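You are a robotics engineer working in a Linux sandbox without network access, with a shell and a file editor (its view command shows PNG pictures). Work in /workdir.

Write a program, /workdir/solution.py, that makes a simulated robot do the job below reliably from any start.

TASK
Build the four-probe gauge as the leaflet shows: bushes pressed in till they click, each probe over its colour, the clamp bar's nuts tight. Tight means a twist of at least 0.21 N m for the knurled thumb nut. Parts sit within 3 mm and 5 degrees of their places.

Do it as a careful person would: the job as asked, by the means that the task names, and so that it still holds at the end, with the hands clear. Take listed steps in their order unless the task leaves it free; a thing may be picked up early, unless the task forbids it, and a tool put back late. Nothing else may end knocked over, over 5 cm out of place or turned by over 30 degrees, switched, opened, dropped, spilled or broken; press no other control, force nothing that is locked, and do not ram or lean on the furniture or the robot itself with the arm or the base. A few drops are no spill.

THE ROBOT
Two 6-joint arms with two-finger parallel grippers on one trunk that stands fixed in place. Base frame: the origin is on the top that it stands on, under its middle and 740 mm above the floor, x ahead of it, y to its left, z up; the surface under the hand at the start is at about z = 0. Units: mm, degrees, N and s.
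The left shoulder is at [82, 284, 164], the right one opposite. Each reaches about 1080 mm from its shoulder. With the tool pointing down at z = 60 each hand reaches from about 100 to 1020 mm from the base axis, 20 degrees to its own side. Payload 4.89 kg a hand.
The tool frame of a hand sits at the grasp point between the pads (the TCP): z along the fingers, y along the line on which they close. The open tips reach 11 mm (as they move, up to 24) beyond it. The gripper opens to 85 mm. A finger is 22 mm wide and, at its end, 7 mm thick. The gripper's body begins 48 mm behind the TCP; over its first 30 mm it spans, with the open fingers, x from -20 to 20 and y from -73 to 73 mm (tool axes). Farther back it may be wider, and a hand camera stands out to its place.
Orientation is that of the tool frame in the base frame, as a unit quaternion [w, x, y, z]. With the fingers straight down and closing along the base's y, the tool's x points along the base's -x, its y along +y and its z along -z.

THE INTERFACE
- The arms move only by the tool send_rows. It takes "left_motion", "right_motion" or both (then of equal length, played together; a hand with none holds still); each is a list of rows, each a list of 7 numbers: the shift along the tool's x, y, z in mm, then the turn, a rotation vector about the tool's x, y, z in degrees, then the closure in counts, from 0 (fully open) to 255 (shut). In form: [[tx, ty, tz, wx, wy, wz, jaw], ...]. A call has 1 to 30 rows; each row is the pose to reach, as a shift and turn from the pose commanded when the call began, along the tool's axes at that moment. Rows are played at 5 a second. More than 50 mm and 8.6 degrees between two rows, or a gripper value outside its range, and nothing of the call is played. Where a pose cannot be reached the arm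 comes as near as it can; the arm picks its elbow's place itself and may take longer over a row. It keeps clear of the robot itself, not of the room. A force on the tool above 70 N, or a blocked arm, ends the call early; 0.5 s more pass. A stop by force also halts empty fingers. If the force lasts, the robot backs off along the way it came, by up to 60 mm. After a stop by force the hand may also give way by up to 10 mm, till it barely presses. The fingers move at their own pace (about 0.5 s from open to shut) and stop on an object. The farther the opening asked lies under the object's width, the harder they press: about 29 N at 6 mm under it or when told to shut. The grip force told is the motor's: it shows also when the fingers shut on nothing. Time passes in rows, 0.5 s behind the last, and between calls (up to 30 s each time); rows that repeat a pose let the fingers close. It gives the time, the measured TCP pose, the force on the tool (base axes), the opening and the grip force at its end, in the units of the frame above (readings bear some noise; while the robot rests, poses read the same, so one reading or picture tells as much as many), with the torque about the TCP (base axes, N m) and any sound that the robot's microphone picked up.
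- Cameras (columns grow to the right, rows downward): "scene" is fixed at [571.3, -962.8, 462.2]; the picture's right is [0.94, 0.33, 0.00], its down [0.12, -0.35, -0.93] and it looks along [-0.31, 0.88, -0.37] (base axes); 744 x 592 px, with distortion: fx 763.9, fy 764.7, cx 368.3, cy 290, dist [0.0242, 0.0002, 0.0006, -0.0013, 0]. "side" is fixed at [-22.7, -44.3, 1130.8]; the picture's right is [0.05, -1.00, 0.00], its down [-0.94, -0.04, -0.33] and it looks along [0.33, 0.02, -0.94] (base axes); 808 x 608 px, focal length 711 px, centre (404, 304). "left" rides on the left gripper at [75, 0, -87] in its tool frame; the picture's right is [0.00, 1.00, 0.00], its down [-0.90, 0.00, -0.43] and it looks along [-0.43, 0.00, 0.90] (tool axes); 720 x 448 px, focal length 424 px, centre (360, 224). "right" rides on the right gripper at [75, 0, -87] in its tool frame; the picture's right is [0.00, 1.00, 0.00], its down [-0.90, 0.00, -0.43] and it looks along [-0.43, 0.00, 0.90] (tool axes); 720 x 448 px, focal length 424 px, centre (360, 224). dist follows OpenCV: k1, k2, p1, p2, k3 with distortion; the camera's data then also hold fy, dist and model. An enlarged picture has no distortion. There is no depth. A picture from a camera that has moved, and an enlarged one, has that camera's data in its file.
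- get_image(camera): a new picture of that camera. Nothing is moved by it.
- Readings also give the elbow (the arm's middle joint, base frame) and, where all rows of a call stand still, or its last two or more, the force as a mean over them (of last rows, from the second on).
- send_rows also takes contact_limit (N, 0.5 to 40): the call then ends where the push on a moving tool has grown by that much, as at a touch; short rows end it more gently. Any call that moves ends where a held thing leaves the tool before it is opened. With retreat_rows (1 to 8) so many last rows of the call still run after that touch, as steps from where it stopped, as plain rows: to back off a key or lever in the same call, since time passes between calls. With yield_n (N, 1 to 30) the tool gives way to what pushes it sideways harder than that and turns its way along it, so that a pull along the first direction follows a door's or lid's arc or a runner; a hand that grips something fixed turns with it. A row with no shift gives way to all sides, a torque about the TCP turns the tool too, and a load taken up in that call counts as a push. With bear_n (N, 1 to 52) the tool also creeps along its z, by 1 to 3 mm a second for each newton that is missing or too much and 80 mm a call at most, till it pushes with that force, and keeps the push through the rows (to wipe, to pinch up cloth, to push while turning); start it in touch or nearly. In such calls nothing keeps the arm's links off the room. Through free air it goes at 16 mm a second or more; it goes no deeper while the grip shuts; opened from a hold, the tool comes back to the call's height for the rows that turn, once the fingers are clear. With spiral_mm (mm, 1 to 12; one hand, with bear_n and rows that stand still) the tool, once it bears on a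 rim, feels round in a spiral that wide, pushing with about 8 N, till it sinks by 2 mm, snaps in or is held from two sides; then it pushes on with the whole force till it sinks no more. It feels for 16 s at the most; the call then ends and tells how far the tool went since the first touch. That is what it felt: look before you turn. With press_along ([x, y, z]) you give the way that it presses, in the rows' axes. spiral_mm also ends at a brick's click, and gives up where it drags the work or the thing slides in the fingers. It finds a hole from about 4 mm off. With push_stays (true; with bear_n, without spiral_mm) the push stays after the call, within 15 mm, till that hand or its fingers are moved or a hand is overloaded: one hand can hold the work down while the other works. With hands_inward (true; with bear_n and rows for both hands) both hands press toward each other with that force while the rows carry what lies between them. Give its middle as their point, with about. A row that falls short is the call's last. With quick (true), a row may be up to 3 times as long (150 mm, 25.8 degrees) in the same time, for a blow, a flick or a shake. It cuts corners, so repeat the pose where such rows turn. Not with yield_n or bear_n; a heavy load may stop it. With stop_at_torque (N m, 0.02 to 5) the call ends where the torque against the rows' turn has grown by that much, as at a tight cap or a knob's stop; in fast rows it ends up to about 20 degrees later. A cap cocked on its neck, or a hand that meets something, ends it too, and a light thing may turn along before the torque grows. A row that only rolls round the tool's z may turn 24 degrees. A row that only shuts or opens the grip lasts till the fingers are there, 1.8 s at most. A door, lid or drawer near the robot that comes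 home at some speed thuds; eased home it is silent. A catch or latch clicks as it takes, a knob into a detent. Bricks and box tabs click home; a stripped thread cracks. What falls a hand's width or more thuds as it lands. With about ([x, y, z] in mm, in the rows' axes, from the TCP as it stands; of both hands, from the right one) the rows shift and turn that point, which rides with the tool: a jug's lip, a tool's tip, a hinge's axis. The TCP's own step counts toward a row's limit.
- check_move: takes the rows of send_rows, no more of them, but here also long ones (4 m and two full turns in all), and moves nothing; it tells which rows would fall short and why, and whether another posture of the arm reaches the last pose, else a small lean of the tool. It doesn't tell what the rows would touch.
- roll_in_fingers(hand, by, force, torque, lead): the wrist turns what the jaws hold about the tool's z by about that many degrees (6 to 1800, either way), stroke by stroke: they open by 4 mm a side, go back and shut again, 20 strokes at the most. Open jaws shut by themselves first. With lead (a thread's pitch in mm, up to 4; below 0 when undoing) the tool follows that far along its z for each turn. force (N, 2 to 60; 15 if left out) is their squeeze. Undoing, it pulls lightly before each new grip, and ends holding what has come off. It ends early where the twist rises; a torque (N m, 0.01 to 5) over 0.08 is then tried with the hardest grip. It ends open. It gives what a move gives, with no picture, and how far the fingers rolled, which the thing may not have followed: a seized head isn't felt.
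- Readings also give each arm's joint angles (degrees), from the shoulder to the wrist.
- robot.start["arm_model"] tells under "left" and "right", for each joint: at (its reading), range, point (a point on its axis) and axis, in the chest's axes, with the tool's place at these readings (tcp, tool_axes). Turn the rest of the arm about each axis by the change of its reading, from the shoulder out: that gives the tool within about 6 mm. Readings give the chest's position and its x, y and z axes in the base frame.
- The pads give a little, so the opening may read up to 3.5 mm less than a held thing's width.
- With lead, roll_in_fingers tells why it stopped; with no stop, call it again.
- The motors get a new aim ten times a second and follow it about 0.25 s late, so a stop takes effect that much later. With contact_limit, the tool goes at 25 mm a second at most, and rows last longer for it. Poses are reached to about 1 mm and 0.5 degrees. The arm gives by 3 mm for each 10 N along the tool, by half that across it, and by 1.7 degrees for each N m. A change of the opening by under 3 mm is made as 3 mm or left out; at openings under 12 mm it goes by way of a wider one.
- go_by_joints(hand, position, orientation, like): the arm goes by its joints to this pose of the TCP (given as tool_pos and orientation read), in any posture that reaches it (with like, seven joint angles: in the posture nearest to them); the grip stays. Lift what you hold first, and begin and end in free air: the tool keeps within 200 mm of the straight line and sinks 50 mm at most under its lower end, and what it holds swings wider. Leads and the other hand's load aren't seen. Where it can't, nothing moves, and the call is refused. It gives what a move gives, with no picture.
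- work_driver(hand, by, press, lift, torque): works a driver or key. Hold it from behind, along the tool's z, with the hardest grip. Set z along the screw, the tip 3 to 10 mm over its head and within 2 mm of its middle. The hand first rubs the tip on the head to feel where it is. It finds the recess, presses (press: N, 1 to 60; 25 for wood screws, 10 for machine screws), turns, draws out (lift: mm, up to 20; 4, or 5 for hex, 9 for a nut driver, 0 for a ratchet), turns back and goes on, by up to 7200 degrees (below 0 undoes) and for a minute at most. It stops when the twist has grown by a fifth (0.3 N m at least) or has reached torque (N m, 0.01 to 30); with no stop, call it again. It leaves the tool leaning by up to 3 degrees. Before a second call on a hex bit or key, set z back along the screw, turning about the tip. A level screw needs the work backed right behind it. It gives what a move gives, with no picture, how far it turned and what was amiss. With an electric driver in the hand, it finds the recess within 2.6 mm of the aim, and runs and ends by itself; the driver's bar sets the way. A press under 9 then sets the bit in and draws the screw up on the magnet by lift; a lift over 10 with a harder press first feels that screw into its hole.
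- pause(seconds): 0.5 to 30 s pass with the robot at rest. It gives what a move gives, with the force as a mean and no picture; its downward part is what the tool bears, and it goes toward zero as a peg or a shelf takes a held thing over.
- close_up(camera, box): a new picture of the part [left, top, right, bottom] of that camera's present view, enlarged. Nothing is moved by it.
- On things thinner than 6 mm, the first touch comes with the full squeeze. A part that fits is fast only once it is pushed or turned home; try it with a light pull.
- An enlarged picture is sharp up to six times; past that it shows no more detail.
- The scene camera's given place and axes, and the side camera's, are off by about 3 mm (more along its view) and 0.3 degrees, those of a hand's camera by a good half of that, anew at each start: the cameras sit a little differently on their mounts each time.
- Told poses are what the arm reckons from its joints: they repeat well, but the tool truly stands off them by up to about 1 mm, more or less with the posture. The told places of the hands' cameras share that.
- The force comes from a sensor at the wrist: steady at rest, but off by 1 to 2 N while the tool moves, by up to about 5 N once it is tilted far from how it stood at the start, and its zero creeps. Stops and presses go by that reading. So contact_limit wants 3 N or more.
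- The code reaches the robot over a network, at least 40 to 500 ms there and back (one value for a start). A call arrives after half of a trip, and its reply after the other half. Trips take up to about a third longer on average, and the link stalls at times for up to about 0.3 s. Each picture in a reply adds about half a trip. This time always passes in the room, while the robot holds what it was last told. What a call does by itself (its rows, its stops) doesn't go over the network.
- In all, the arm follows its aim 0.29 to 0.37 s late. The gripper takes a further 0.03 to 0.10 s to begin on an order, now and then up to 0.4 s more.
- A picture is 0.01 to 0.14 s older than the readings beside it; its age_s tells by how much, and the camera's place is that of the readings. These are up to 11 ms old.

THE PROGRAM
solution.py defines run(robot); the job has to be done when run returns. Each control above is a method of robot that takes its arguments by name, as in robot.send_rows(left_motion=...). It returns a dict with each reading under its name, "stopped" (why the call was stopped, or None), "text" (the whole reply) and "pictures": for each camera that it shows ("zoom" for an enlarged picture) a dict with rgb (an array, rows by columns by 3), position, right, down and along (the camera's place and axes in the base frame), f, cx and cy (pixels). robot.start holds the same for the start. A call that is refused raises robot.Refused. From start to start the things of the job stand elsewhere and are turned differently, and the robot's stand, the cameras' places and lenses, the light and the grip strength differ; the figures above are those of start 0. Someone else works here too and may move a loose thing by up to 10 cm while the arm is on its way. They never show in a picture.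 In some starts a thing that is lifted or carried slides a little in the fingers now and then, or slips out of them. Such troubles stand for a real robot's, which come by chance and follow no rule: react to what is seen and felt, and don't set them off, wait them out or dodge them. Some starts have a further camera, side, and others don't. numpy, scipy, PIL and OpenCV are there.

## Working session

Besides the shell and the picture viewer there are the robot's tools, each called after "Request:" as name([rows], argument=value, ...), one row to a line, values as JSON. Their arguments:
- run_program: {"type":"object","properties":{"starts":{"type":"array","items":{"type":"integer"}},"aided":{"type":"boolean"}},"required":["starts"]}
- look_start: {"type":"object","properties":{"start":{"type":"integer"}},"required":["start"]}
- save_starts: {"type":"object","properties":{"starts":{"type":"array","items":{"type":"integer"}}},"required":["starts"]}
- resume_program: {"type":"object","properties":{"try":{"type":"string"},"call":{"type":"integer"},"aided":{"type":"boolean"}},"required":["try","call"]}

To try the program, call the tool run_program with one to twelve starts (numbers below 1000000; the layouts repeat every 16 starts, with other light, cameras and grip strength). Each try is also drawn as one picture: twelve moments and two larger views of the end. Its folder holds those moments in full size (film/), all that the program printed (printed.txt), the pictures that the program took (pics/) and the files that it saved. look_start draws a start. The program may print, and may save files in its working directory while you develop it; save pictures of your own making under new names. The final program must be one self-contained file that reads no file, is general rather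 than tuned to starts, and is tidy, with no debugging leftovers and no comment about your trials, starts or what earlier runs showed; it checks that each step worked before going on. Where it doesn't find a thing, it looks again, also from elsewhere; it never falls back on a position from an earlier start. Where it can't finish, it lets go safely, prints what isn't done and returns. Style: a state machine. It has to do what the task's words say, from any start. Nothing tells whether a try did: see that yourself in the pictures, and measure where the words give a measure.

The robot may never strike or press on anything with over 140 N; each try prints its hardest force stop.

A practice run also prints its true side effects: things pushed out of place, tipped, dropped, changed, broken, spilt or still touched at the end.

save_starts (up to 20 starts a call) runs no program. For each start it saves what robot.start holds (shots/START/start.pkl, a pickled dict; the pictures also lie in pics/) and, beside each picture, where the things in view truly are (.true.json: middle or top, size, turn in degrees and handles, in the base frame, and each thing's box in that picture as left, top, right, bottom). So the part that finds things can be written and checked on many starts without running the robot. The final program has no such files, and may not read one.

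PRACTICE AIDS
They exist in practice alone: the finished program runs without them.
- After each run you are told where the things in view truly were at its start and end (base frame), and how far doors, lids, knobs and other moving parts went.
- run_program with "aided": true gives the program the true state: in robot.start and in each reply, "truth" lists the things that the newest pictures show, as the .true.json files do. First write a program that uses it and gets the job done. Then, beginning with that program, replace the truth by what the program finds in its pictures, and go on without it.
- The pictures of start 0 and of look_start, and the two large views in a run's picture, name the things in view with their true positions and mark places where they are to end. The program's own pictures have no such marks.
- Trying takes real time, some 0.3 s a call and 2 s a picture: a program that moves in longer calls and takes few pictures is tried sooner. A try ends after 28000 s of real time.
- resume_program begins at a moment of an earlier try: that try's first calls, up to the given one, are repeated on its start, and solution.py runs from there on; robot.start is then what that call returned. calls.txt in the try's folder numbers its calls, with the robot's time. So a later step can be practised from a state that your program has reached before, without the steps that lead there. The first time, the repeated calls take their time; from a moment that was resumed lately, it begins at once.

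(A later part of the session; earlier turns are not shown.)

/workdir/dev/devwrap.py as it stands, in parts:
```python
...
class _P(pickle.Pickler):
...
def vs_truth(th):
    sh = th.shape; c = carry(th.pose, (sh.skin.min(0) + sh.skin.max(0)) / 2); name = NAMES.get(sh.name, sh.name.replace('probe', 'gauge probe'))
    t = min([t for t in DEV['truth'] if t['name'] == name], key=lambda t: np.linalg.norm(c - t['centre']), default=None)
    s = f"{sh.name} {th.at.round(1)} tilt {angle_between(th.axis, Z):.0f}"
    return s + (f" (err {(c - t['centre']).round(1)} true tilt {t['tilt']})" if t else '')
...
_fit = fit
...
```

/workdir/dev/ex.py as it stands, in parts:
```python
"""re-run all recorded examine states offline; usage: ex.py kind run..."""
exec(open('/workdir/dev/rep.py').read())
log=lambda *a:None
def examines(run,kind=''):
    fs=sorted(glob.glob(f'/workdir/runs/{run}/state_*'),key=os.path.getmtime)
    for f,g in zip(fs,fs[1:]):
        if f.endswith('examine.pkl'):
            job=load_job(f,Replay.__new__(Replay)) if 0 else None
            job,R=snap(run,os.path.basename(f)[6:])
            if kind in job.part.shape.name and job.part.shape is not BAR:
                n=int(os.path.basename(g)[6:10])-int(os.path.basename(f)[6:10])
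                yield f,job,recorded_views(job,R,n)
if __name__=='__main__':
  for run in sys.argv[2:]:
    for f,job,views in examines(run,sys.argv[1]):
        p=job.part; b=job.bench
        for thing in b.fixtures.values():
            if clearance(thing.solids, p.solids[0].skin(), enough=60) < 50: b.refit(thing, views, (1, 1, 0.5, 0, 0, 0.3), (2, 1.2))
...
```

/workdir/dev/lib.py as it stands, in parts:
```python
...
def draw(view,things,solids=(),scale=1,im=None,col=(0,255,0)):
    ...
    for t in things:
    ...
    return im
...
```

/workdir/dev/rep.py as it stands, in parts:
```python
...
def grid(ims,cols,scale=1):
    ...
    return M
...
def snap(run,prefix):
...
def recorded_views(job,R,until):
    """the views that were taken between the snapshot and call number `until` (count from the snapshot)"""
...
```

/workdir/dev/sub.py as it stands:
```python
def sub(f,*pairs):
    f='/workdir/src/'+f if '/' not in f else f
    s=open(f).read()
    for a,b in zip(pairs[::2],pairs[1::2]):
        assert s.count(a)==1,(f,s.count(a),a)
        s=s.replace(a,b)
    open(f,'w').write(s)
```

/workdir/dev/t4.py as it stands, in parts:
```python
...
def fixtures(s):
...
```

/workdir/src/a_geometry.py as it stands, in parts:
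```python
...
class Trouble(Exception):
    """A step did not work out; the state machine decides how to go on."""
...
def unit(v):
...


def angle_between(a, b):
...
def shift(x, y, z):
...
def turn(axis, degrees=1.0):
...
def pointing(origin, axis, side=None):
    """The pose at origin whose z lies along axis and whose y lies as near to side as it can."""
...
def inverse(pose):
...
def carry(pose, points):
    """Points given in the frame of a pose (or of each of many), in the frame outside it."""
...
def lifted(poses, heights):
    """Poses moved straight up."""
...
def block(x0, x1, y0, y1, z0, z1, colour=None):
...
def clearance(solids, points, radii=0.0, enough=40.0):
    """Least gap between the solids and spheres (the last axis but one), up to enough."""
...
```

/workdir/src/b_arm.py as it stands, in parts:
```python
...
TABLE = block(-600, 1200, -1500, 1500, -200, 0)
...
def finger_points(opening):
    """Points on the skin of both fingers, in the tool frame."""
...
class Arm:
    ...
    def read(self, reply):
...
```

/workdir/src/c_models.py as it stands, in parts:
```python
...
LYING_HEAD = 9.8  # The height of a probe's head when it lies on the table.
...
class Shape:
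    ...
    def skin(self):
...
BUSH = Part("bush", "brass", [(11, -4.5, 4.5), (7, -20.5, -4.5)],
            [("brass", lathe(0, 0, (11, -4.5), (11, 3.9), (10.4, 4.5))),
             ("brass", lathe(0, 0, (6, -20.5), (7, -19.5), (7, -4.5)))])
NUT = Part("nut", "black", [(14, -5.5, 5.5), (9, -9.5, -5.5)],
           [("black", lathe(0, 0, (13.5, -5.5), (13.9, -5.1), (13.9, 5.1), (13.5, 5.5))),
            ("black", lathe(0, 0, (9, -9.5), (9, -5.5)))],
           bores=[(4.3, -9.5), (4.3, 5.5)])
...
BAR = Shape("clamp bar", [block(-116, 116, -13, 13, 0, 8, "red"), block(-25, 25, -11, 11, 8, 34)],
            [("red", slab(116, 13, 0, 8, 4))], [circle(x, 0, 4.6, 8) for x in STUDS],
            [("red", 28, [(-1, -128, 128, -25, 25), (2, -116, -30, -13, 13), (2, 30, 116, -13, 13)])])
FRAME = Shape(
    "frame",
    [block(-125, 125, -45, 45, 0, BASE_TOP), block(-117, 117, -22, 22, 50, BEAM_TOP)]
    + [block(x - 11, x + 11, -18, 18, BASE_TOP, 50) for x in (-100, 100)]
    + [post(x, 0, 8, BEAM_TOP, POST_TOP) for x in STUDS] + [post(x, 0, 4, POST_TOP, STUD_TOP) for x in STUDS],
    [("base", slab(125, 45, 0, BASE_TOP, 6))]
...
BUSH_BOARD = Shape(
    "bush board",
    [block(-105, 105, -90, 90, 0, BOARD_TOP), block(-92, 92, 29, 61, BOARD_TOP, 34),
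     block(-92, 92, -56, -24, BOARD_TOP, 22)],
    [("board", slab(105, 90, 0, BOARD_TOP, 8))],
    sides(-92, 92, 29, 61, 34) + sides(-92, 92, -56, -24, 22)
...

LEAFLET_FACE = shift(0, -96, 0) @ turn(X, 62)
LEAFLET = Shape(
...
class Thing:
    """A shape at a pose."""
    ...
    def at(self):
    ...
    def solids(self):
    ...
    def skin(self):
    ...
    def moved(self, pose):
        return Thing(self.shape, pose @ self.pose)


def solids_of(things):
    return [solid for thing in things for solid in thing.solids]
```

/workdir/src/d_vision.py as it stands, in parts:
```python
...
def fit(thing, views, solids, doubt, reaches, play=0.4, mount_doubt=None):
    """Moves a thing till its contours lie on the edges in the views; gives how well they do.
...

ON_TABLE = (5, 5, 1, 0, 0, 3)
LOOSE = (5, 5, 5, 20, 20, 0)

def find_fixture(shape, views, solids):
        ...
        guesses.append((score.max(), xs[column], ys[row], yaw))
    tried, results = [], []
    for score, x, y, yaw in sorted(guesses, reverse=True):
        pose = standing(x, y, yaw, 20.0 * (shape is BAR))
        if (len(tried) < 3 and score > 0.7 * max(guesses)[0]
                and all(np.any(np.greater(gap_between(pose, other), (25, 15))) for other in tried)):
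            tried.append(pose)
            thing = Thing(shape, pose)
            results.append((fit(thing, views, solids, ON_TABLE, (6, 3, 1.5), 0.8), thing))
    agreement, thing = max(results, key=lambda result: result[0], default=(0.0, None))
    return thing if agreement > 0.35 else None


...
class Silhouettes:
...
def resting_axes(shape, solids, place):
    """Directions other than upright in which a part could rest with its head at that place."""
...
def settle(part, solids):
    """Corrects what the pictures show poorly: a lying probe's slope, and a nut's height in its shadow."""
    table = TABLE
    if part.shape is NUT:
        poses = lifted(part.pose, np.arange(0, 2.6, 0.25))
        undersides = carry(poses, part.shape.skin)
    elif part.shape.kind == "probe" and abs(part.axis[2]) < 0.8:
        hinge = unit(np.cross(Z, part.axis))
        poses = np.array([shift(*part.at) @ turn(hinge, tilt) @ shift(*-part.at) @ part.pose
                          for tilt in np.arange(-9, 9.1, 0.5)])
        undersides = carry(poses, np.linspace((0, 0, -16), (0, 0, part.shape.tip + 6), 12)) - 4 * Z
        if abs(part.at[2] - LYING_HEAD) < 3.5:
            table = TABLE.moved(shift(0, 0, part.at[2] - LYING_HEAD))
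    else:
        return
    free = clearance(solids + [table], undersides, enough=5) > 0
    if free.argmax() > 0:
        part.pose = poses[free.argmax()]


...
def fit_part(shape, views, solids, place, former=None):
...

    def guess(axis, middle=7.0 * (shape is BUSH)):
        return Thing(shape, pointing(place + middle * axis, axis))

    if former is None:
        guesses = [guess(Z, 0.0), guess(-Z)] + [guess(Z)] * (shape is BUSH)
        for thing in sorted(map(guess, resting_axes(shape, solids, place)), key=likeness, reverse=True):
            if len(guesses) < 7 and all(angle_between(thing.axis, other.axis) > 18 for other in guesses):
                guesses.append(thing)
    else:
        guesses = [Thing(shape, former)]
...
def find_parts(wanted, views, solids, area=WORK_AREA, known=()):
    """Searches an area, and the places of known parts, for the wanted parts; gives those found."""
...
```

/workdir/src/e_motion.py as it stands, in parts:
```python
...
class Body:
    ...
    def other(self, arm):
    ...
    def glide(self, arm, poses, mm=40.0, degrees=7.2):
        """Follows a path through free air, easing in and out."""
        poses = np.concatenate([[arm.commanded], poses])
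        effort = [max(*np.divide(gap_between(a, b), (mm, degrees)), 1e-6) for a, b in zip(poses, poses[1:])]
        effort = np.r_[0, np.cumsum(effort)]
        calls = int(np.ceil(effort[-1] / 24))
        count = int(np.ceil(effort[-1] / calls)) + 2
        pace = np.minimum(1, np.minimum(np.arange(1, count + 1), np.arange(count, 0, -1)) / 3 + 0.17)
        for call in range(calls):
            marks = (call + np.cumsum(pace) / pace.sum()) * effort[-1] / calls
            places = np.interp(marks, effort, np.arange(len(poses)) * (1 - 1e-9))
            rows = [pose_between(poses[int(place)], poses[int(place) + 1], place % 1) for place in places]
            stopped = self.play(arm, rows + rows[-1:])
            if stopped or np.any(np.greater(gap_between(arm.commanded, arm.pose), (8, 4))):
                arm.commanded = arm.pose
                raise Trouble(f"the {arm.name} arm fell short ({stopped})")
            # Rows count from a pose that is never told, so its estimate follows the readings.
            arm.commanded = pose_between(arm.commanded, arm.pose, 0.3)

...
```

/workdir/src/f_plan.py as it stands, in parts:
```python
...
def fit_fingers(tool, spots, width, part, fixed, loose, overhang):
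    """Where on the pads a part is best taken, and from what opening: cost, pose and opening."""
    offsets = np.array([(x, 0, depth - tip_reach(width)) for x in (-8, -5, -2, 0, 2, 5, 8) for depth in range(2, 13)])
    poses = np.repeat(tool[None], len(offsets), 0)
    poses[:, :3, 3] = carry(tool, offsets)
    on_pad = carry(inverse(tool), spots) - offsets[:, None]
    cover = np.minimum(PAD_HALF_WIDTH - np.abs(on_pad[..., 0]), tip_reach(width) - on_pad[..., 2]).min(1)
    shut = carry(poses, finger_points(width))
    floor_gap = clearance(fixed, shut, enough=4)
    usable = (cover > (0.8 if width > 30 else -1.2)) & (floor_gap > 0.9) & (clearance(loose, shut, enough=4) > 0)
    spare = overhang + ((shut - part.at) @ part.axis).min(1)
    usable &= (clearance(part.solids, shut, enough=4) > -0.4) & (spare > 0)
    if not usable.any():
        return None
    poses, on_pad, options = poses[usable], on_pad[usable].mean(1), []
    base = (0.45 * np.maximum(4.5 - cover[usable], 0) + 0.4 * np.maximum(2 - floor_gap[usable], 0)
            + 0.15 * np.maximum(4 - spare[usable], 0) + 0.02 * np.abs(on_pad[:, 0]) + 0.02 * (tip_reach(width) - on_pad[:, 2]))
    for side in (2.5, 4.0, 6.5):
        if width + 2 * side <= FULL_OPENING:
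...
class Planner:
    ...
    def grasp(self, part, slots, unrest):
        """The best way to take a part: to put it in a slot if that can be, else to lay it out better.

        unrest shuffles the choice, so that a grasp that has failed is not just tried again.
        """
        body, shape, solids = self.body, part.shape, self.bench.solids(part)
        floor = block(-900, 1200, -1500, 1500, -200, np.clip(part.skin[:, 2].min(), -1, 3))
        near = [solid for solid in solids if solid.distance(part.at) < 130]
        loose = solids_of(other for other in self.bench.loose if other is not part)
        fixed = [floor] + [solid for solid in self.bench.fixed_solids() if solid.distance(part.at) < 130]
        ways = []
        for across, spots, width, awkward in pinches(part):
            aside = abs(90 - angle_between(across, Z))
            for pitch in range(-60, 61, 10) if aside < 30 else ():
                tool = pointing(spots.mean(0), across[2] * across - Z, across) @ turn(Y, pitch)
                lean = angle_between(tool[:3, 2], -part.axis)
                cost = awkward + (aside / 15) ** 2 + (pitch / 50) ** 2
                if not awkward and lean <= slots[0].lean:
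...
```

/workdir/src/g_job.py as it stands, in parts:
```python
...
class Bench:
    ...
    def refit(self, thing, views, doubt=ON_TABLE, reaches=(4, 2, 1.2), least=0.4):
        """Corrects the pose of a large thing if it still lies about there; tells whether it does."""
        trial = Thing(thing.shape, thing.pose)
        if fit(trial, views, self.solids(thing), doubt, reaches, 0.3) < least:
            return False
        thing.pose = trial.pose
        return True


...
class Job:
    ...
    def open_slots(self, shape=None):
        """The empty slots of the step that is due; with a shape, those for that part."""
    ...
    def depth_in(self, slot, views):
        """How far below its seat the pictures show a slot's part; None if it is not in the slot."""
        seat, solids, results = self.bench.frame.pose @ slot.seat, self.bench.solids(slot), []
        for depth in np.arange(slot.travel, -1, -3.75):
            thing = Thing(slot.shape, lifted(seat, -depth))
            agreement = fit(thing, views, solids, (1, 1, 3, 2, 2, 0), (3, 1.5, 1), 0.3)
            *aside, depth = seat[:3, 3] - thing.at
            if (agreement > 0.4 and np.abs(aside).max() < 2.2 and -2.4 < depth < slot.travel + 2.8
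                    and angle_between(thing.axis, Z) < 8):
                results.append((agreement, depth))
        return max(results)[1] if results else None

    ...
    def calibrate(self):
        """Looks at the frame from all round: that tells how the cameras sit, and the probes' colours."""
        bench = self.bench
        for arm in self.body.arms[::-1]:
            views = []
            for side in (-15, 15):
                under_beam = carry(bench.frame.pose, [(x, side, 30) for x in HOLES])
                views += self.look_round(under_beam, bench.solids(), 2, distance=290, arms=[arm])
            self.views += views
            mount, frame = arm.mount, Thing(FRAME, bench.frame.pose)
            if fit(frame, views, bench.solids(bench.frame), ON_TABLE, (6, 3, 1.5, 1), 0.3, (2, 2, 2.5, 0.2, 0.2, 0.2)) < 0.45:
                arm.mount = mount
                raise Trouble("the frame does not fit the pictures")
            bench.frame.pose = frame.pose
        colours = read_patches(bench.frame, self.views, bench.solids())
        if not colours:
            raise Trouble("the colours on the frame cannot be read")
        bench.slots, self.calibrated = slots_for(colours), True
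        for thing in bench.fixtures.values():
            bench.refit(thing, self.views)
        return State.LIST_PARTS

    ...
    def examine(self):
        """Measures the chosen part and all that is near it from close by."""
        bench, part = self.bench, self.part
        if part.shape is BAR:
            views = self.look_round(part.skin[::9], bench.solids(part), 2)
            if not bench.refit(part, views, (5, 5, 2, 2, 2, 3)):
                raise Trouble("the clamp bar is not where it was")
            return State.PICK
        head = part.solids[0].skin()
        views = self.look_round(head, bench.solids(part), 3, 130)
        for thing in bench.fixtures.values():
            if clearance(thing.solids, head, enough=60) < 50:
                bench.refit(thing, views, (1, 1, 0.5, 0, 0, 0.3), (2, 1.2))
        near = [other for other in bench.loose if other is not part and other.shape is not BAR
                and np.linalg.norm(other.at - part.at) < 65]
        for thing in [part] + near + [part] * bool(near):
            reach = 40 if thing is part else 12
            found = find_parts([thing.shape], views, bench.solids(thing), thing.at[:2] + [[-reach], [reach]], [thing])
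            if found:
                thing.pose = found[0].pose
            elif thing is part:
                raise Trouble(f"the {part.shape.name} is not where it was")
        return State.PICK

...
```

```bash
cd /workdir && for r in 016_start8 016_start9 016_start10 016_start11; do echo $r; grep -A12 "STATE inspect" runs/$r/log.txt | grep depth_in | cut -c14-150; grep "contact_limit': 4}\|HEARD" runs/$r/log.txt | grep -v "34.0" | cut -c1-170; done
```

```text
016_start8
       fit depth_in q 0.89 moved [-0.2  0.1 -1.3] 0.2deg red probe [406.3 -21.4  87.2] tilt 0 (err [ 0.3  0.7 -2.8] true tilt 0)
       fit depth_in q 0.79 moved [-0.   0.7 -1.5] 0.5deg yellow probe [366.5 -22.6  87.1] tilt 0 (err [ 0.8  0.4 -2.9] true tilt 0)
       fit depth_in q 0.78 moved [-0.4  0.  -1.3] 0.4deg green probe [326.2 -25.1  87.2] tilt 0 (err [ 0.3  0.  -2.8] true tilt 0)
       fit depth_in q 0.75 moved [-0.3  0.1 -1.6] 0.4deg blue probe [286.3 -26.8  87. ] tilt 0 (err [-0.7  0.4 -3. ] true tilt 0)
[ 180   358s]     send_rows left {} [373.9, 262.3, 194.9] F [0.5, 0.5, 0.1] gap 14.0 0.9 STOP stopped in row 8 (left hand): the held thing left the tool; the commanded po
[ 313   584s]     send_rows left {'contact_limit': 4} [366.4, -22.9, 111.2] F [0.5, 0.0, -0.2] gap 18.0 28.5  
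[ 314   586s]     send_rows left {'contact_limit': 4} [366.5, -22.7, 105.4] F [1.2, -2.4, 0.6] gap 18.0 28.0  
[ 357   663s]     send_rows left {'contact_limit': 4} [287.5, -27.3, 106.6] F [0.6, 0.0, -0.3] gap 17.6 26.2  
[ 411   794s]     send_rows left {'contact_limit': 4} [329.1, -8.8, 114.5] F [0.3, -0.4, -0.8] gap 17.6 40.4 STOP stopped in row 20 (left hand): the force on the tool cha
[ 464   905s]     send_rows left {'contact_limit': 4} [390.9, -27.5, 114.2] F [2.9, 0.2, 0.6] gap 17.6 28.3 STOP stopped in row 15 (left hand): the force on the tool chan
[ 524  1037s]     send_rows right {'contact_limit': 4} [447.6, -19.7, 151.5] F [-0.2, -0.2, 0.3] gap 27.2 39.8 STOP stopped in row 3 (right hand): the force on the tool c
[ 526  1043s]     send_rows right {'contact_limit': 4} [448.3, -19.7, 151.8] F [-1.2, -0.3, -0.2] gap 27.2 39.4 STOP stopped in row 9 (right hand): the force on the tool 
[ 563  1350s]     send_rows right {'contact_limit': 4} [243.3, -29.0, 152.4] F [0.4, -0.3, -0.5] gap 27.2 40.6 STOP stopped in row 10 (right hand): the force on the tool 
[ 565  1358s]     send_rows right {'contact_limit': 4} [244.0, -28.8, 152.9] F [-1.3, 0.0, -0.9] gap 27.2 40.3 STOP stopped in row 8 (right hand): the force on the tool c
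016_start9
       fit depth_in q 0.88 moved [-0.7  0.5 -1. ] 1.4deg red probe [219.1 -10.2  89.4] tilt 1 (err [ 0.3  1.2 -0.6] true tilt 0)
       fit depth_in q 0.72 moved [-0.6  0.4 -1.2] 0.8deg yellow probe [257.3 -22.5  89.3] tilt 1 (err [ 0.8  0.6 -0.7] true tilt 0)
       fit depth_in q 0.73 moved [-0.4  0.4 -1.4] 0.7deg green probe [295.6 -34.6  89.1] tilt 1 (err [ 0.9  0.4 -0.9] true tilt 0)
       fit depth_in q 0.75 moved [-0.1  0.3 -1.7] 0.5deg blue probe [334.  -46.8  88.8] tilt 0 (err [ 1.2  0.3 -1.2] true tilt 0)
[ 316   594s]     send_rows left {'contact_limit': 4} [256.7, -23.3, 114.2] F [1.0, -0.3, 0.7] gap 18.1 16.0  
[ 317   596s]     send_rows left {'contact_limit': 4} [256.8, -23.1, 108.2] F [0.8, -0.1, 0.6] gap 18.1 16.6  
[ 360   672s]     send_rows left {'contact_limit': 4} [332.4, -46.9, 122.4] F [1.9, -0.5, -0.5] gap 18.1 18.9 STOP stopped in row 23 (left hand): the force on the tool ch
[ 418   798s]     send_rows left {'contact_limit': 4} [234.2, -10.4, 105.6] F [-1.2, -0.8, 0.8] gap 17.6 18.7  
[ 439   843s]     send_rows left {} [501.9, 322.7, 92.7] F [0.6, -0.2, 0.6] gap 60.1 0.1 STOP stopped in row 7 (left hand): the held thing left the tool; the commanded po
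[ 493   947s]     send_rows left {'contact_limit': 4} [293.1, -51.8, 123.0] F [1.4, 1.0, -0.2] gap 18.1 18.4 STOP stopped in row 13 (left hand): the force on the tool cha
[ 553  1069s]     send_rows right {'contact_limit': 4} [373.4, -59.1, 153.5] F [-2.6, -0.2, -0.2] gap 27.6 15.9 STOP stopped in row 11 (right hand): the force on the tool
[ 555  1076s]     send_rows right {'contact_limit': 4} [372.7, -58.8, 153.1] F [-1.0, -0.6, 0.2] gap 27.6 16.2 STOP stopped in row 8 (right hand): the force on the tool c
[ 593  1381s]     send_rows right {'contact_limit': 4} [181.3, 0.5, 159.3] F [-1.6, 0.0, 1.0] gap 28.0 20.0 STOP stopped in row 11 (right hand): the force on the tool cha
[ 595  1389s]     send_rows right {'contact_limit': 4} [177.2, 1.9, 159.4] F [1.3, -1.6, 2.1] gap 28.0 19.2  
[ 604  1411s]     send_rows right {'contact_limit': 4} [179.2, 0.1, 153.6] F [-2.3, 0.0, 0.2] gap 28.0 19.6 STOP stopped in row 8 (right hand): the force on the tool chan
[ 606  1419s]     send_rows right {'contact_limit': 4} [178.3, 0.2, 153.6] F [-0.7, -0.1, 0.5] gap 28.0 19.6 STOP stopped in row 9 (right hand): the force on the tool cha
016_start10
       fit depth_in q 0.83 moved [-0.  -0.  -0.6] 0.9deg red probe [324.    1.   88.9] tilt 1 (err [ 1.3  1.1 -1.1] true tilt 0)
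       fit depth_in q 0.69 moved [ 0.4  0.4 -1. ] 0.9deg yellow probe [284.5  -0.9  88.6] tilt 1 (err [ 0.8  0.5 -1.4] true tilt 0)
       fit depth_in q 0.69 moved [ 0.   0.3 -1.1] 0.4deg green probe [244.2  -3.3  88.4] tilt 0 (err [ 0.3  0.9 -1.6] true tilt 0)
       fit depth_in q 0.71 moved [ 0.1  0.6 -1.7] 0.8deg blue probe [204.3  -5.4  87.8] tilt 1 (err [-0.1  0.7 -2.2] true tilt 0)
[ 307   563s]     send_rows left {'contact_limit': 4} [284.1, -0.9, 113.3] F [-0.2, -0.2, 0.6] gap 17.6 25.3  
[ 308   566s]     send_rows left {'contact_limit': 4} [284.2, -1.2, 107.4] F [-1.1, 0.3, 0.6] gap 17.6 25.7  
[ 345   628s]     send_rows left {'contact_limit': 4} [202.9, -6.2, 109.8] F [0.0, 0.9, -0.1] gap 17.6 25.6 STOP stopped in row 30 (left hand): the force on the tool chan
[ 382   696s]     send_rows left {'contact_limit': 4} [325.0, 17.4, 109.3] F [0.6, -1.4, 0.8] gap 17.6 25.9 STOP stopped in row 18 (left hand): the force on the tool chan
[ 439   825s]     send_rows left {'contact_limit': 4} [245.2, 11.4, 129.6] F [-0.4, -1.1, -0.2] gap 17.6 25.1 STOP stopped in row 11 (left hand): the force on the tool ch
[ 500   961s]     send_rows right {'contact_limit': 4} [364.3, 2.1, 153.9] F [0.5, 0.5, 0.2] gap 26.7 26.6 STOP stopped in row 7 (right hand): the force on the tool chang
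[ 502   968s]     send_rows right {'contact_limit': 4} [364.8, 2.4, 153.8] F [-1.1, 0.3, -0.5] gap 26.7 26.6 STOP stopped in row 8 (right hand): the force on the tool cha
[ 551  1281s]     send_rows right {'contact_limit': 4} [159.4, -9.5, 155.4] F [1.6, -0.6, 0.1] gap 27.3 25.2 STOP stopped in row 8 (right hand): the force on the tool cha
[ 553  1289s]     send_rows right {'contact_limit': 4} [160.3, -9.5, 155.8] F [-0.2, -0.4, 0.3] gap 27.3 25.6 STOP stopped in row 7 (right hand): the force on the tool ch
016_start11
       fit depth_in q 0.67 moved [ 0.1  0.  -1.2] 1.1deg blue probe [ 313.6 -131.3   88.9] tilt 1 (err [ 0.7  0.3 -1.1] true tilt 0)
       fit depth_in q 0.76 moved [-0.1  0.3 -1. ] 1.6deg green probe [313.1 -91.   89.1] tilt 2 (err [ 0.1  0.7 -0.9] true tilt 0)
       fit depth_in q 0.84 moved [-0.   0.4 -0.9] 0.4deg yellow probe [312.9 -50.9  89.2] tilt 0 (err [ 0.   0.3 -0.8] true tilt 0)
       fit depth_in q 0.89 moved [ 0.3  0.7 -0.7] 0.1deg red probe [312.9 -10.6  89.4] tilt 0 (err [-0.1  0.4 -0.6] true tilt 0)
[ 250   486s]     send_rows left {'contact_limit': 4} [312.4, -51.3, 119.0] F [1.4, 0.3, -0.6] gap 18.0 21.5 STOP stopped in row 28 (left hand): the force on the tool cha
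[ 283   546s]     send_rows left {'contact_limit': 4} [312.9, -130.9, 107.1] F [-0.7, 1.0, -0.7] gap 17.6 19.4  
[ 335   647s]     send_rows left {'contact_limit': 4} [307.7, -25.2, 115.3] F [0.0, 1.7, 1.0] gap 17.6 20.3 STOP stopped in row 17 (left hand): the force on the tool chan
[ 379   739s]     send_rows left {'contact_limit': 4} [321.7, -81.1, 116.9] F [1.2, 1.1, -0.1] gap 17.6 21.1 STOP stopped in row 24 (left hand): the force on the tool cha
[ 447   894s]     send_rows right {'contact_limit': 4} [311.1, -174.5, 153.1] F [1.2, -1.4, -1.0] gap 28.0 29.0 STOP stopped in row 7 (right hand): the force on the tool 
[ 449   904s]     send_rows right {'contact_limit': 4} [311.0, -175.3, 153.3] F [1.2, 0.4, -0.8] gap 28.0 29.4 STOP stopped in row 11 (right hand): the force on the tool 
[ 486  1204s]     send_rows right {'contact_limit': 4} [311.2, 28.3, 153.5] F [-2.6, -1.0, -3.1] gap 27.2 29.0 STOP stopped in row 8 (right hand): the force on the tool c
[ 488  1215s]     send_rows right {'contact_limit': 4} [312.0, 27.9, 155.0] F [-0.1, -0.4, -1.1] gap 27.2 28.9 STOP stopped in row 9 (right hand): the force on the tool c
```

```bash
cd /workdir && export OMP_NUM_THREADS=1 OPENBLAS_NUM_THREADS=1 && cp -r src /tmp/src_016 && (python dev/ex.py '' 016_start8 016_start9 016_start10 016_start11 > /tmp/e_old1.txt 2>&1 & python dev/ex.py '' 015_start1 015_start5 015_start6 015_start7 > /tmp/e_old2.txt 2>&1; wait); cat /tmp/e_old1.txt /tmp/e_old2.txt | awk '{print}' | grep -c . ; grep -n "LYING_HEAD" src/*.py dev/*.py | cut -c1-120; cat dev/t4.py | head -60
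```

```text
109
src/c_models.py:8:LYING_HEAD = 9.8  # The height of a probe's head when it lies on the table.
src/d_vision.py:372:        if abs(part.at[2] - LYING_HEAD) < 3.5:
src/d_vision.py:373:            table = TABLE.moved(shift(0, 0, part.at[2] - LYING_HEAD))
exec(open('/workdir/dev/lib.py').read())
def fixtures(s):
    views,truth,arms=survey_views(s); f=f'/tmp/fix{s}.pkl'
    shapes=(FRAME,BAR,BUSH_BOARD,BAR_BOARD,LEAFLET)
    if os.path.exists(f):
        P,M=pickle.load(open(f,'rb')); things=[Thing(a,b) for a,b in zip(shapes,P)]
        for h in M: arms[h].mount=M[h]
    else:
        things=[]
        for shape in shapes:
            th=find_fixture(shape,views,solids_of(things))
            if th is None: print('NOT FOUND',shape.name); th=Thing(shape,shift(2000,0,0))
            things.append(th)
        for a in arms.values():
            things[0].pose[2,3]=0
            fit(things[0],[v for v in views if v.arm is a],[],(5,5,.1,0,0,3),(6,3,1.5,1),0.35,(2,2,2.5,.2,.2,.2))
        for th in things: fit(th,views,solids_of(t for t in things if t is not th),ON_TABLE,(3,1.5),0.5)
        pickle.dump(([t.pose for t in things],{h:a.mount for h,a in arms.items()}),open(f,'wb'))
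    return views,truth,arms,things
if __name__=='__main__':
  for s in map(int,sys.argv[1:]):
    views,truth,arms,things=fixtures(s); fx=solids_of(things); out=f'{s:2d} {read_patches(things[0],views,fx)} '; t0=time.time()
    log=[]; f0=globals().setdefault('_fp',fit_part)
    def fit_part(*a): r=f0(*a); log.append(r); return r
    parts=find_parts(list(PROBES.values())+[BUSH]*4+[NUT]*2,views,fx)
    last=None
    for q,th in log:
        if th is None: continue
        d,a=report(th,truth); d=np.linalg.norm(d); bad=(d>5 or abs(a)>12)
        if th.shape is not last: out+=f'|{th.shape.colour[:3]}'; last=th.shape
        if th in parts: out+=f' {q:.2f}'+(f'!({d:.0f},{a:.0f})' if bad else '')
        elif q>0.3 or not bad: out+=f' [{q:.2f}{"" if bad else "*"}]'
    print(out.replace("'",''),'' if len(parts)==10 else 'MISSING',f'{time.time()-t0:.0f}s',flush=True)
    cv2.imwrite(f'v/s{s}.png',grid([draw(v,parts,fx)[::-1,::-1] for v in views[0:2]+views[4:6]+views[6:8]+views[10:12]],2,1))
```

```bash
cd /workdir && export OMP_NUM_THREADS=1 OPENBLAS_NUM_THREADS=1 && cat > /tmp/p.py <<'EOF'
exec(open('/workdir/dev/sub.py').read())
sub('c_models.py', "LYING_HEAD = 9.8  # The height of a probe's head when it lies on the table.\n", "",
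    "LEAFLET_FACE = shift(0, -96, 0) @ turn(X, 62)", "LEAFLET_FACE = shift(0, -96, 2.5) @ turn(X, 62)")
sub('d_vision.py',
'''ON_TABLE = (5, 5, 1, 0, 0, 3)
''','''ON_TABLE = (5, 5, 0.2, 0, 0, 3)
''',
"results.append((fit(thing, views, solids, ON_TABLE, (6, 3, 1.5), 0.8), thing))",
"results.append((fit(thing, views, solids, (5, 5, 1, 0, 0, 3), (6, 3, 1.5), 0.8), thing))",
'''    """Corrects what the pictures show poorly: a lying probe's slope, and a nut's height in its shadow."""
    table = TABLE
    if part.shape is NUT:
        poses = lifted(part.pose, np.arange(0, 2.6, 0.25))
        undersides = carry(poses, part.shape.skin)
    elif part.shape.kind == "probe" and abs(part.axis[2]) < 0.8:
        hinge = unit(np.cross(Z, part.axis))
        poses = np.array([shift(*part.at) @ turn(hinge, tilt) @ shift(*-part.at) @ part.pose
                          for tilt in np.arange(-9, 9.1, 0.5)])
        undersides = carry(poses, np.linspace((0, 0, -16), (0, 0, part.shape.tip + 6), 12)) - 4 * Z
        if abs(part.at[2] - LYING_HEAD) < 3.5:
            table = TABLE.moved(shift(0, 0, part.at[2] - LYING_HEAD))
    else:
        return
    free = clearance(solids + [table], undersides, enough=5) > 0
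    if free.argmax() > 0:
        part.pose = poses[free.argmax()]
''',
'''    """Corrects what shadows hide: how high a part lies, and how a lying probe slopes."""
    def rest(poses, points, sag=0.0):
        free = clearance(solids + [TABLE], carry(poses, points) - sag * Z, enough=5) > 0
        if free.argmax() > 0:
            part.pose = poses[free.argmax()]

    shape = part.shape
    rest(lifted(part.pose, np.arange(0, 2.6, 0.25)), shape.skin if shape is NUT else shape.solids[0].skin())
    if shape.kind == "probe" and abs(part.axis[2]) < 0.8:
        hinge = unit(np.cross(Z, part.axis))
        poses = [shift(*part.at) @ turn(hinge, tilt) @ shift(*-part.at) @ part.pose for tilt in np.arange(-9, 9.1, 0.5)]
        rest(np.array(poses), np.linspace((0, 0, -16), (0, 0, shape.tip + 6), 12), 4)
''',
'''    def guess(axis, middle=7.0 * (shape is BUSH)):
        return Thing(shape, pointing(place + middle * axis, axis))

    if former is None:
        guesses = [guess(Z, 0.0), guess(-Z)] + [guess(Z)] * (shape is BUSH)
        for thing in sorted(map(guess, resting_axes(shape, solids, place)), key=likeness, reverse=True):
            if len(guesses) < 7 and all(angle_between(thing.axis, other.axis) > 18 for other in guesses):
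                guesses.append(thing)
''',
'''    def along(axes):
        """The spot of colour lies on the head; on a bush it may lie farther down."""
        return [Thing(shape, pointing(place + down * axis, axis))
                for axis in axes for down in ((1.5, 7) if shape is BUSH else (0,))]

    if former is None:
        guesses = along([Z]) + [max(along([-Z]), key=likeness)]
        for thing in sorted(along(resting_axes(shape, solids, place)), key=likeness, reverse=True):
            if len(guesses) < 7 and all(angle_between(thing.axis, other.axis) > 22 for other in guesses):
                guesses.append(thing)
''')
sub('f_plan.py',
'''    shut = carry(poses, finger_points(width))
    floor_gap = clearance(fixed, shut, enough=4)
''','''    shut = carry(poses, finger_points(width))
    # The pads give in the grip, and the tips come forward as the fingers close.
    floor_gap = clearance(fixed, carry(poses, finger_points(width - 4)), enough=4)
''',
'''        floor = block(-900, 1200, -1500, 1500, -200, np.clip(part.skin[:, 2].min(), -1, 3))
''','',
"fixed = [floor] + [solid","fixed = [TABLE] + [solid")
sub('g_job.py',
'''        trial = Thing(thing.shape, thing.pose)
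        if fit(trial,''','''        trial = Thing(thing.shape, thing.pose) if thing.shape is BAR else thing.on_table()
        if fit(trial,''',
"mount, frame = arm.mount, Thing(FRAME, bench.frame.pose)","mount, frame = arm.mount, bench.frame.on_table()",
"bench.refit(thing, views, (1, 1, 0.5, 0, 0, 0.3), (2, 1.2))","bench.refit(thing, views, (1, 1, 0.1, 0, 0, 0.3), (2, 1.2))",
"-2.4 < depth < slot.travel + 2.8","-2.4 < depth < slot.travel + 3.5")
sub('c_models.py','''        return Thing(self.shape, pose @ self.pose)
''','''        return Thing(self.shape, pose @ self.pose)

    def on_table(self):
        return self.moved(shift(0, 0, -self.at[2]))
''')
sub('e_motion.py','''raise Trouble(f"the {arm.name} arm fell short ({stopped})")''','''raise Trouble(f"the {arm.name} arm's move ended early: {stopped or 'it fell short'}")''')
EOF
python /tmp/p.py && cat > dev/ex.py <<'EOF'
"""re-run all recorded examine states offline (with the calibration redone); usage: ex.py kind run..."""
exec(open('/workdir/dev/rep.py').read())
log=lambda *a:None
def states(run): return sorted(glob.glob(f'/workdir/runs/{run}/state_*'),key=os.path.getmtime)
def recal(run):
    fs=states(run); k=next(i for i,f in enumerate(fs) if f.endswith('calibrate.pkl'))
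    job,R=snap(run,'calibrate'); n=int(os.path.basename(fs[k+1])[6:10])-int(os.path.basename(fs[k])[6:10])
    views=recorded_views(job,R,n); b=job.bench
    for arm in job.body.arms[::-1]:
        frame=b.frame.on_table()
        _fit(frame,[v for v in views if v.arm is arm],b.solids(b.frame),ON_TABLE,(6,3,1.5,1),0.3,(2,2,2.5,.2,.2,.2))
        b.frame.pose=frame.pose
    return [a.mount for a in job.body.arms]
def adopt(job,M):
    for a,m in zip(job.body.arms,M): a.mount=m
    for t in job.bench.fixtures.values(): t.pose=t.on_table().pose
def examines(run,kind=''):
    fs=states(run); M=recal(run)
    for f,g in zip(fs,fs[1:]):
        if f.endswith('examine.pkl'):
            job,R=snap(run,os.path.basename(f)[6:]); adopt(job,M)
            if kind in job.part.shape.name and job.part.shape is not BAR:
                n=int(os.path.basename(g)[6:10])-int(os.path.basename(f)[6:10])
                yield f,job,recorded_views(job,R,n)
if __name__=='__main__':
  for run in sys.argv[2:]:
    for f,job,views in examines(run,sys.argv[1]):
        p=job.part; b=job.bench
        for thing in b.fixtures.values():
            if clearance(thing.solids, p.solids[0].skin(), enough=60) < 50: b.refit(thing, views, (1, 1, 0.1, 0, 0, 0.3), (2, 1.2))
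        fresh=find_parts([p.shape],views,b.solids(p),p.at[:2]+[[-40],[40]])
        found=find_parts([p.shape],views,b.solids(p),p.at[:2]+[[-40],[40]],[p])
        g=''
        if found:
            p.pose=found[0].pose; G=job.planner.grasp(p,job.open_slots(p.shape),0)
            g=G and f'cost {G.cost:.1f} {"direct" if G.direct else ""} w {G.width:.0f}'
        print(run[4:],os.path.basename(f)[6:10],vs_truth(found[0]) if found else 'NONE','' if fresh and found and angle_between(fresh[0].axis,found[0].axis)<10 else 'FRESH-DIFFERS',g,flush=True)
EOF
(python dev/ex.py '' 016_start8 016_start9 016_start10 016_start11 > /tmp/e_new1.txt 2>&1 & python dev/ex.py '' 015_start1 015_start5 015_start6 015_start7 > /tmp/e_new2.txt 2>&1; wait); cat /tmp/e_new1.txt /tmp/e_new2.txt | sed 's/\[[^]]*\] tilt/tilt/;s/true tilt/tt/;s/start//'
```

```text
8 0046 bush tilt 75 (err [ 0.1 -0.1 -0.3] tt 75)  cost 4.1 direct w 22
8 0108 bush tilt 75 (err [ 0.2 -0.5 -0.2] tt 75)  cost 5.1  w 22
8 0128 bush tilt 75 (err [ 0.2  0.3 -0.3] tt 75)  cost 2.2 direct w 22
8 0166 bush tilt 0 (err [-0.   0.1 -0.9] tt 0)  cost 0.2 direct w 22
8 0205 bush tilt 0 (err [ 0.3  0.4 -0.6] tt 0)  cost 0.1 direct w 22
8 0241 bush tilt 1 (err [ 0.2  0.2 -1.2] tt 0)  cost 0.5 direct w 22
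8 0276 yellow probe tilt 0 (err [ 0.5  0.2 -1. ] tt 0)  cost 0.2 direct w 18
8 0319 blue probe tilt 0 (err [ 0.3  0.4 -1. ] tt 0)  cost 0.2 direct w 18
8 0362 green probe tilt 81 (err [-0.2 -0.1  0.4] tt 82)  cost 7.4  w 68
8 0384 green probe tilt 84 (err [-0.1 -0.   0.3] tt 84)  cost 2.7 direct w 18
8 0416 red probe tilt 83 (err [0.2 0.1 0.3] tt 83)  cost 8.9  w 63
8 0436 red probe tilt 83 (err [-0.1  0.3  0.3] tt 83)  cost 2.6 direct w 18
8 0500 nut tilt 2 (err [ 0.6  0.  -0.5] tt 0)  cost 0.1 direct w 28
8 0539 nut tilt 2 (err [ 0.2  0.2 -0.3] tt 0)  cost 0.1 direct w 28
9 0048 bush tilt 0 (err [ 0.3  0.1 -0.8] tt 0)  cost 0.1 direct w 22
9 0086 bush tilt 0 (err [ 0.1 -0.  -0.8] tt 0)  cost 0.2 direct w 22
9 0118 bush tilt 1 (err [ 0.2  0.3 -0.9] tt 0)  cost 0.1 direct w 22
9 0153 bush tilt 0 (err [ 0.4  0.1 -0.9] tt 0)  cost 0.1 direct w 22
9 0189 bush tilt 76 (err [ 0.6 -0.  -0.3] tt 75)  None
9 0220 bush tilt 75 (err [ 0.1  0.3 -0.3] tt 75)  None
9 0241 bush tilt 75 (err [-0.  -0.1 -0.2] tt 75)  cost 2.2 direct w 22
9 0279 yellow probe tilt 1 (err [ 0.5  0.2 -0.9] tt 0)  cost 0.2 direct w 18
9 0322 blue probe tilt 0 (err [ 0.1  0.4 -0.9] tt 0)  cost 0.2 direct w 18
9 0365 red probe tilt 95 (err [-0.3 -0.2 -0.5] tt 95)  cost 5.1 direct w 18
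9 0385 red probe tilt 83 (err [-0.1  0.4  0.4] tt 83)  cost 2.5 direct w 18
9 0423 green probe tilt 93 (err [ 0.  -0.1 -0.2] tt 93)  cost 8.2  w 18
9 0465 green probe tilt 83 (err [1.3 0.1 0.4] tt 84)  cost 2.3 direct w 18
9 0529 nut tilt 3 (err [ 0.7  0.  -0. ] tt 0)  cost 0.1 direct w 28
9 0568 nut tilt 1 (err [-0.2 -0.1 -0.5] tt 0)  cost 0.6 direct w 28
10 0047 bush tilt 180 (err [-0.2 -0.6 -0.4] tt 180)  cost 7.5  w 22
10 0067 bush tilt 76 (err [-0.7  0.2  0.9] tt 76)  cost 2.2 direct w 22
10 0102 bush tilt 75 (err [-0.7  0.1  0.7] tt 76)  cost 2.2 direct w 22
10 0123 bush tilt 75 (err [ 0.3 -0.5 -0. ] tt 75)  cost 2.2 direct w 22
10 0161 bush tilt 2 (err [ 0.4  0.3 -1.4] tt 0)  cost 0.2 direct w 22
10 0193 bush tilt 76 (err [-0.   0.2  0.9] tt 76)  cost 2.7 direct w 22
10 0232 bush tilt 4 (err [-0.1 -0.7 -1.6] tt 0)  cost 0.2 direct w 22
10 0270 yellow probe tilt 0 (err [ 0.2  0.8 -0.5] tt 0)  cost 0.2 direct w 18
10 0313 blue probe tilt 1 (err [ 0.9 -0.8 -1.3] tt 0)  cost 0.2 direct w 18
10 0350 red probe tilt 83 (err [0.9 0.5 0.1] tt 83)  cost 2.8 direct w 18
10 0387 green probe tilt 84 (err [-0.6  0.   0.2] tt 84)  cost 3.2 direct w 18
10 0412 green probe tilt 84 (err [-0.5  0.   0.1] tt 84)  cost 2.6 direct w 18
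10 0475 nut tilt 3 (err [ 0.5 -0.8 -0.1] tt 0)  cost 0.5 direct w 28
10 0515 nut tilt 32 (err [ 0.4 -0.5  0.3] tt 32) FRESH-DIFFERS cost 0.6 direct w 28
11 0046 bush tilt 1 (err [-0.2  0.3 -0.2] tt 0)  cost 0.1 direct w 22
11 0084 bush tilt 1 (err [ 0.1  0.4 -1.3] tt 0)  cost 0.1 direct w 22
11 0122 bush tilt 75 (err [-0.1 -0.   0.8] tt 76)  cost 5.3  w 22
11 0142 bush tilt 76 (err [-0.6  0.   0.9] tt 76)  cost 2.2 direct w 22
11 0175 bush tilt 1 (err [-0.5  0.2 -1.4] tt 0)  cost 0.1 direct w 22
11 0213 yellow probe tilt 1 (err [-0.2  0.1 -0.6] tt 0)  cost 0.2 direct w 18
11 0255 blue probe tilt 0 (err [-0.2  0.5 -1.1] tt 0)  cost 0.2 direct w 18
11 0288 red probe tilt 82 (err [0.2 0.5 0.4] tt 83)  cost 6.1  w 18
11 0308 red probe tilt 82 (err [-0.3  0.1  0.6] tt 83)  cost 2.2 direct w 18
11 0340 green probe tilt 84 (err [-0.  -0.1  0.3] tt 84)  cost 5.2 direct w 18
11 0416 nut tilt 1 (err [-0.4  0.4 -0.6] tt 0)  cost 0.6 direct w 28
11 0462 nut tilt 3 (err [-0.3 -0.1 -0.1] tt 0)  cost 0.6 direct w 28
1 0049 bush tilt 1 (err [-0.1 -0.3 -0.2] tt 0)  cost 0.3 direct w 22
1 0082 bush tilt 1 (err [-0.1 -0.2 -0.6] tt 0)  cost 0.4 direct w 22
1 0121 bush tilt 1 (err [ 0.1 -0.3 -0.4] tt 0)  cost 0.1 direct w 22
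1 0154 bush tilt 75 (err [ 0.7 -0.2 -0. ] tt 75)  cost 12.4  w 29
1 0174 bush tilt 75 (err [0.2 0.4 0.7] tt 76)  cost 2.7 direct w 22
1 0197 bush tilt 75 (err [ 0.   0.1 -0.2] tt 75)  cost 2.5 direct w 22
1 0235 yellow probe tilt 0 (err [-0.1  0.   0.2] tt 0)  cost 0.2 direct w 18
1 0277 blue probe tilt 0 (err [ 0.3 -0.1 -0.4] tt 0)  cost 0.2 direct w 18
1 0319 red probe tilt 81 (err [-0.4 -0.3 -0.3] tt 83)  cost 9.9  w 18
1 0339 red probe tilt 83 (err [0.1 0.6 0.4] tt 83)  cost 2.7 direct w 18
1 0371 green probe tilt 94 (err [ 0.9  0.6 -0.1] tt 95)  cost 6.2  w 18
1 0391 green probe tilt 84 (err [0.  0.7 0.3] tt 84)  cost 2.8 direct w 18
1 0479 nut tilt 45 (err [-0.1 -0.   0.5] tt 44)  cost 5.8  w 28
1 0499 nut tilt 1 (err [-0.2 -0.4 -0.3] tt 0)  cost 0.1 direct w 28
1 0547 nut tilt 43 (err [-0.5  0.3  0.1] tt 42)  cost 0.6 direct w 28
5 0047 bush tilt 0 (err [ 0.1 -0.4 -1.3] tt 0)  cost 0.1 direct w 22
5 0086 bush tilt 0 (err [ 0.4 -0.  -1.2] tt 0)  cost 0.1 direct w 22
5 0119 bush tilt 1 (err [ 0.1 -0.9 -1.7] tt 0)  cost 0.1 direct w 22
5 0158 bush tilt 1 (err [ 0.  -0.4 -1.6] tt 0)  cost 0.1 direct w 22
5 0197 yellow probe tilt 1 (err [-0.3  0.5 -0.7] tt 0)  cost 0.2 direct w 18
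5 0240 blue probe tilt 0 (err [ 0.5 -0.2 -1. ] tt 0)  cost 0.2 direct w 18
5 0286 green probe tilt 95 (err [ 0.   0.2 -0.4] tt 95)  cost 5.1  w 18
5 0306 green probe tilt 84 (err [-0.6  0.2  0.1] tt 84)  cost 2.7 direct w 18
5 0349 red probe tilt 83 (err [-0.2  0.5  0.3] tt 83)  cost 6.8 direct w 18
5 0408 nut tilt 2 (err [-0.5  0.3 -0.1] tt 0)  cost 1.0 direct w 28
5 0447 nut tilt 43 (err [-0.4  0.2  0.1] tt 42)  cost 0.7 direct w 28
6 0046 bush tilt 180 (err [-0.4  0.3 -0.4] tt 180)  cost 7.4  w 22
6 0066 bush tilt 76 (err [-0.9  1.1  1. ] tt 76)  cost 2.6 direct w 22
6 0105 bush tilt 1 (err [-1.1 -0.1 -1. ] tt 0)  cost 0.1 direct w 22
6 0142 bush tilt 75 (err [-0.7  0.7 -0.2] tt 75)  cost 3.0 direct w 22
6 0174 bush tilt 0 (err [-0.7  0.1 -0.8] tt 0)  cost 0.1 direct w 22
6 0207 yellow probe tilt 0 (err [-0.7 -0.3 -0.8] tt 0)  cost 0.2 direct w 18
6 0249 blue probe tilt 0 (err [-0.5 -0.1 -1.1] tt 0)  cost 0.2 direct w 18
6 0291 NONE FRESH-DIFFERS 
6 0323 green probe tilt 83 (err [-1.9 -0.   0.7] tt 84)  cost 5.9  w 18
6 0344 green probe tilt 84 (err [-0.5  0.3  0.2] tt 84)  cost 2.7 direct w 18
6 0381 red probe tilt 82 (err [-1.   0.2  0.5] tt 83)  cost 6.3  w 18
6 0401 red probe tilt 83 (err [-0.5  0.7  0.3] tt 83)  cost 2.5 direct w 18
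6 0460 nut tilt 2 (err [ 0.9  0.1 -0. ] tt 0)  cost 0.1 direct w 28
6 0495 nut tilt 15 (err [0.8 0.5 0.8] tt 13)  cost 0.4 direct w 28
6 0566 nut tilt 1 (err [ 0.7  0.1 -0.3] tt 0)  cost 0.1 direct w 28
7 0048 bush tilt 76 (err [ 0.8 -0.1  0.9] tt 76)  cost 3.0 direct w 22
7 0097 bush tilt 75 (err [ 0.4  0.1 -0.1] tt 75)  cost 2.2 direct w 22
7 0136 bush tilt 1 (err [ 0.5  0.1 -1.1] tt 0)  cost 0.1 direct w 22
7 0175 bush tilt 1 (err [ 1.1 -0.1 -1.1] tt 0)  cost 0.3 direct w 22
7 0213 bush tilt 1 (err [ 0.7 -0.1 -1.2] tt 0)  cost 0.2 direct w 22
7 0247 yellow probe tilt 1 (err [ 1.2  0.3 -0.9] tt 0)  cost 0.2 direct w 18
7 0289 blue probe tilt 0 (err [ 0.5  0.2 -1. ] tt 0)  cost 0.2 direct w 18
7 0331 green probe tilt 95 (err [ 0.6 -0.  -0.2] tt 96)  cost 5.5  w 18
7 0352 green probe tilt 84 (err [0.5 0.8 0.3] tt 84)  cost 2.6 direct w 18
7 0395 red probe tilt 83 (err [1.  0.  0.2] tt 83)  cost 8.9  w 63
7 0416 red probe tilt 83 (err [1.  0.9 0.2] tt 83)  cost 2.6 direct w 18
7 0480 nut tilt 2 (err [-0.4  0.3 -0.1] tt 0)  cost 0.1 direct w 28
7 0519 nut tilt 42 (err [0.5 0.3 0.1] tt 41)  cost 0.6 direct w 28
```

```bash
cd /workdir && export OMP_NUM_THREADS=1 OPENBLAS_NUM_THREADS=1 && cat > /tmp/v.py <<'EOF'
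exec(open('/workdir/dev/ex.py').read().split("if __name__")[0])
for f,job,views in examines('016_start9','bush'):
    if '0189' not in f: continue
    p=job.part; b=job.bench
    for thing in b.fixtures.values():
        if clearance(thing.solids, p.solids[0].skin(), enough=60) < 50: b.refit(thing, views, (1, 1, 0.1, 0, 0, 0.3), (2, 1.2))
    p.pose=find_parts([p.shape],views,b.solids(p),p.at[:2]+[[-40],[40]],[p])[0].pose
    L=inverse(b.fixtures[BUSH_BOARD].pose)@p.pose; print(L.round(2))
    cv2.imwrite('/tmp/a.png',grid([draw(v,[p,b.fixtures[BUSH_BOARD]]) for v in views],3,0.7))
    with open('/tmp/stuck.pkl','wb') as o: _P(o).dump(job)
EOF
python /tmp/v.py; ls dev; sed -n 1,60p dev/u4.py
```

```text
[[-0.04 -0.45  0.89 33.61]
 [ 0.47 -0.8  -0.37 15.28]
 [ 0.88  0.41  0.25 19.75]
 [ 0.    0.    0.    1.  ]]
base0.py
cal.py
colors.py
devwrap.py
ex.py
exp_motion.py
kin0.py
lg.sh
lib.py
meas.py
mont.py
rep.py
sub.py
sv.py
t1.py
t2.py
t3.py
t4.py
t5.py
t6.py
t7.py
t8.py
t9.py
u1.py
u2.py
u3.py
u4.py
exec(open('/workdir/dev/lib.py').read())
for s in map(int,sys.argv[1:]):
    views,truth,arms=survey_views(s); things=[]; out=f'{s} '; t0=time.time()
    for shape in (FRAME,BUSH_BOARD,BAR_BOARD,LEAFLET,BAR):
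        th=find_fixture(shape,views,solids_of(things))
        if th is None: out+=f' NO {shape.name}'; continue
        things.append(th); t=next((t for t in truth if t['name']==NAMES.get(shape.name,shape.name)),None)
        if t: out+=f' {shape.name[:5]} {(th.at[:2]-t["centre"][:2]).round()} {(yaw_of(th.pose)-t["yaw"]+180)%360-180:.0f}'
    print(out,f'{time.time()-t0:.0f}s',flush=True)
```

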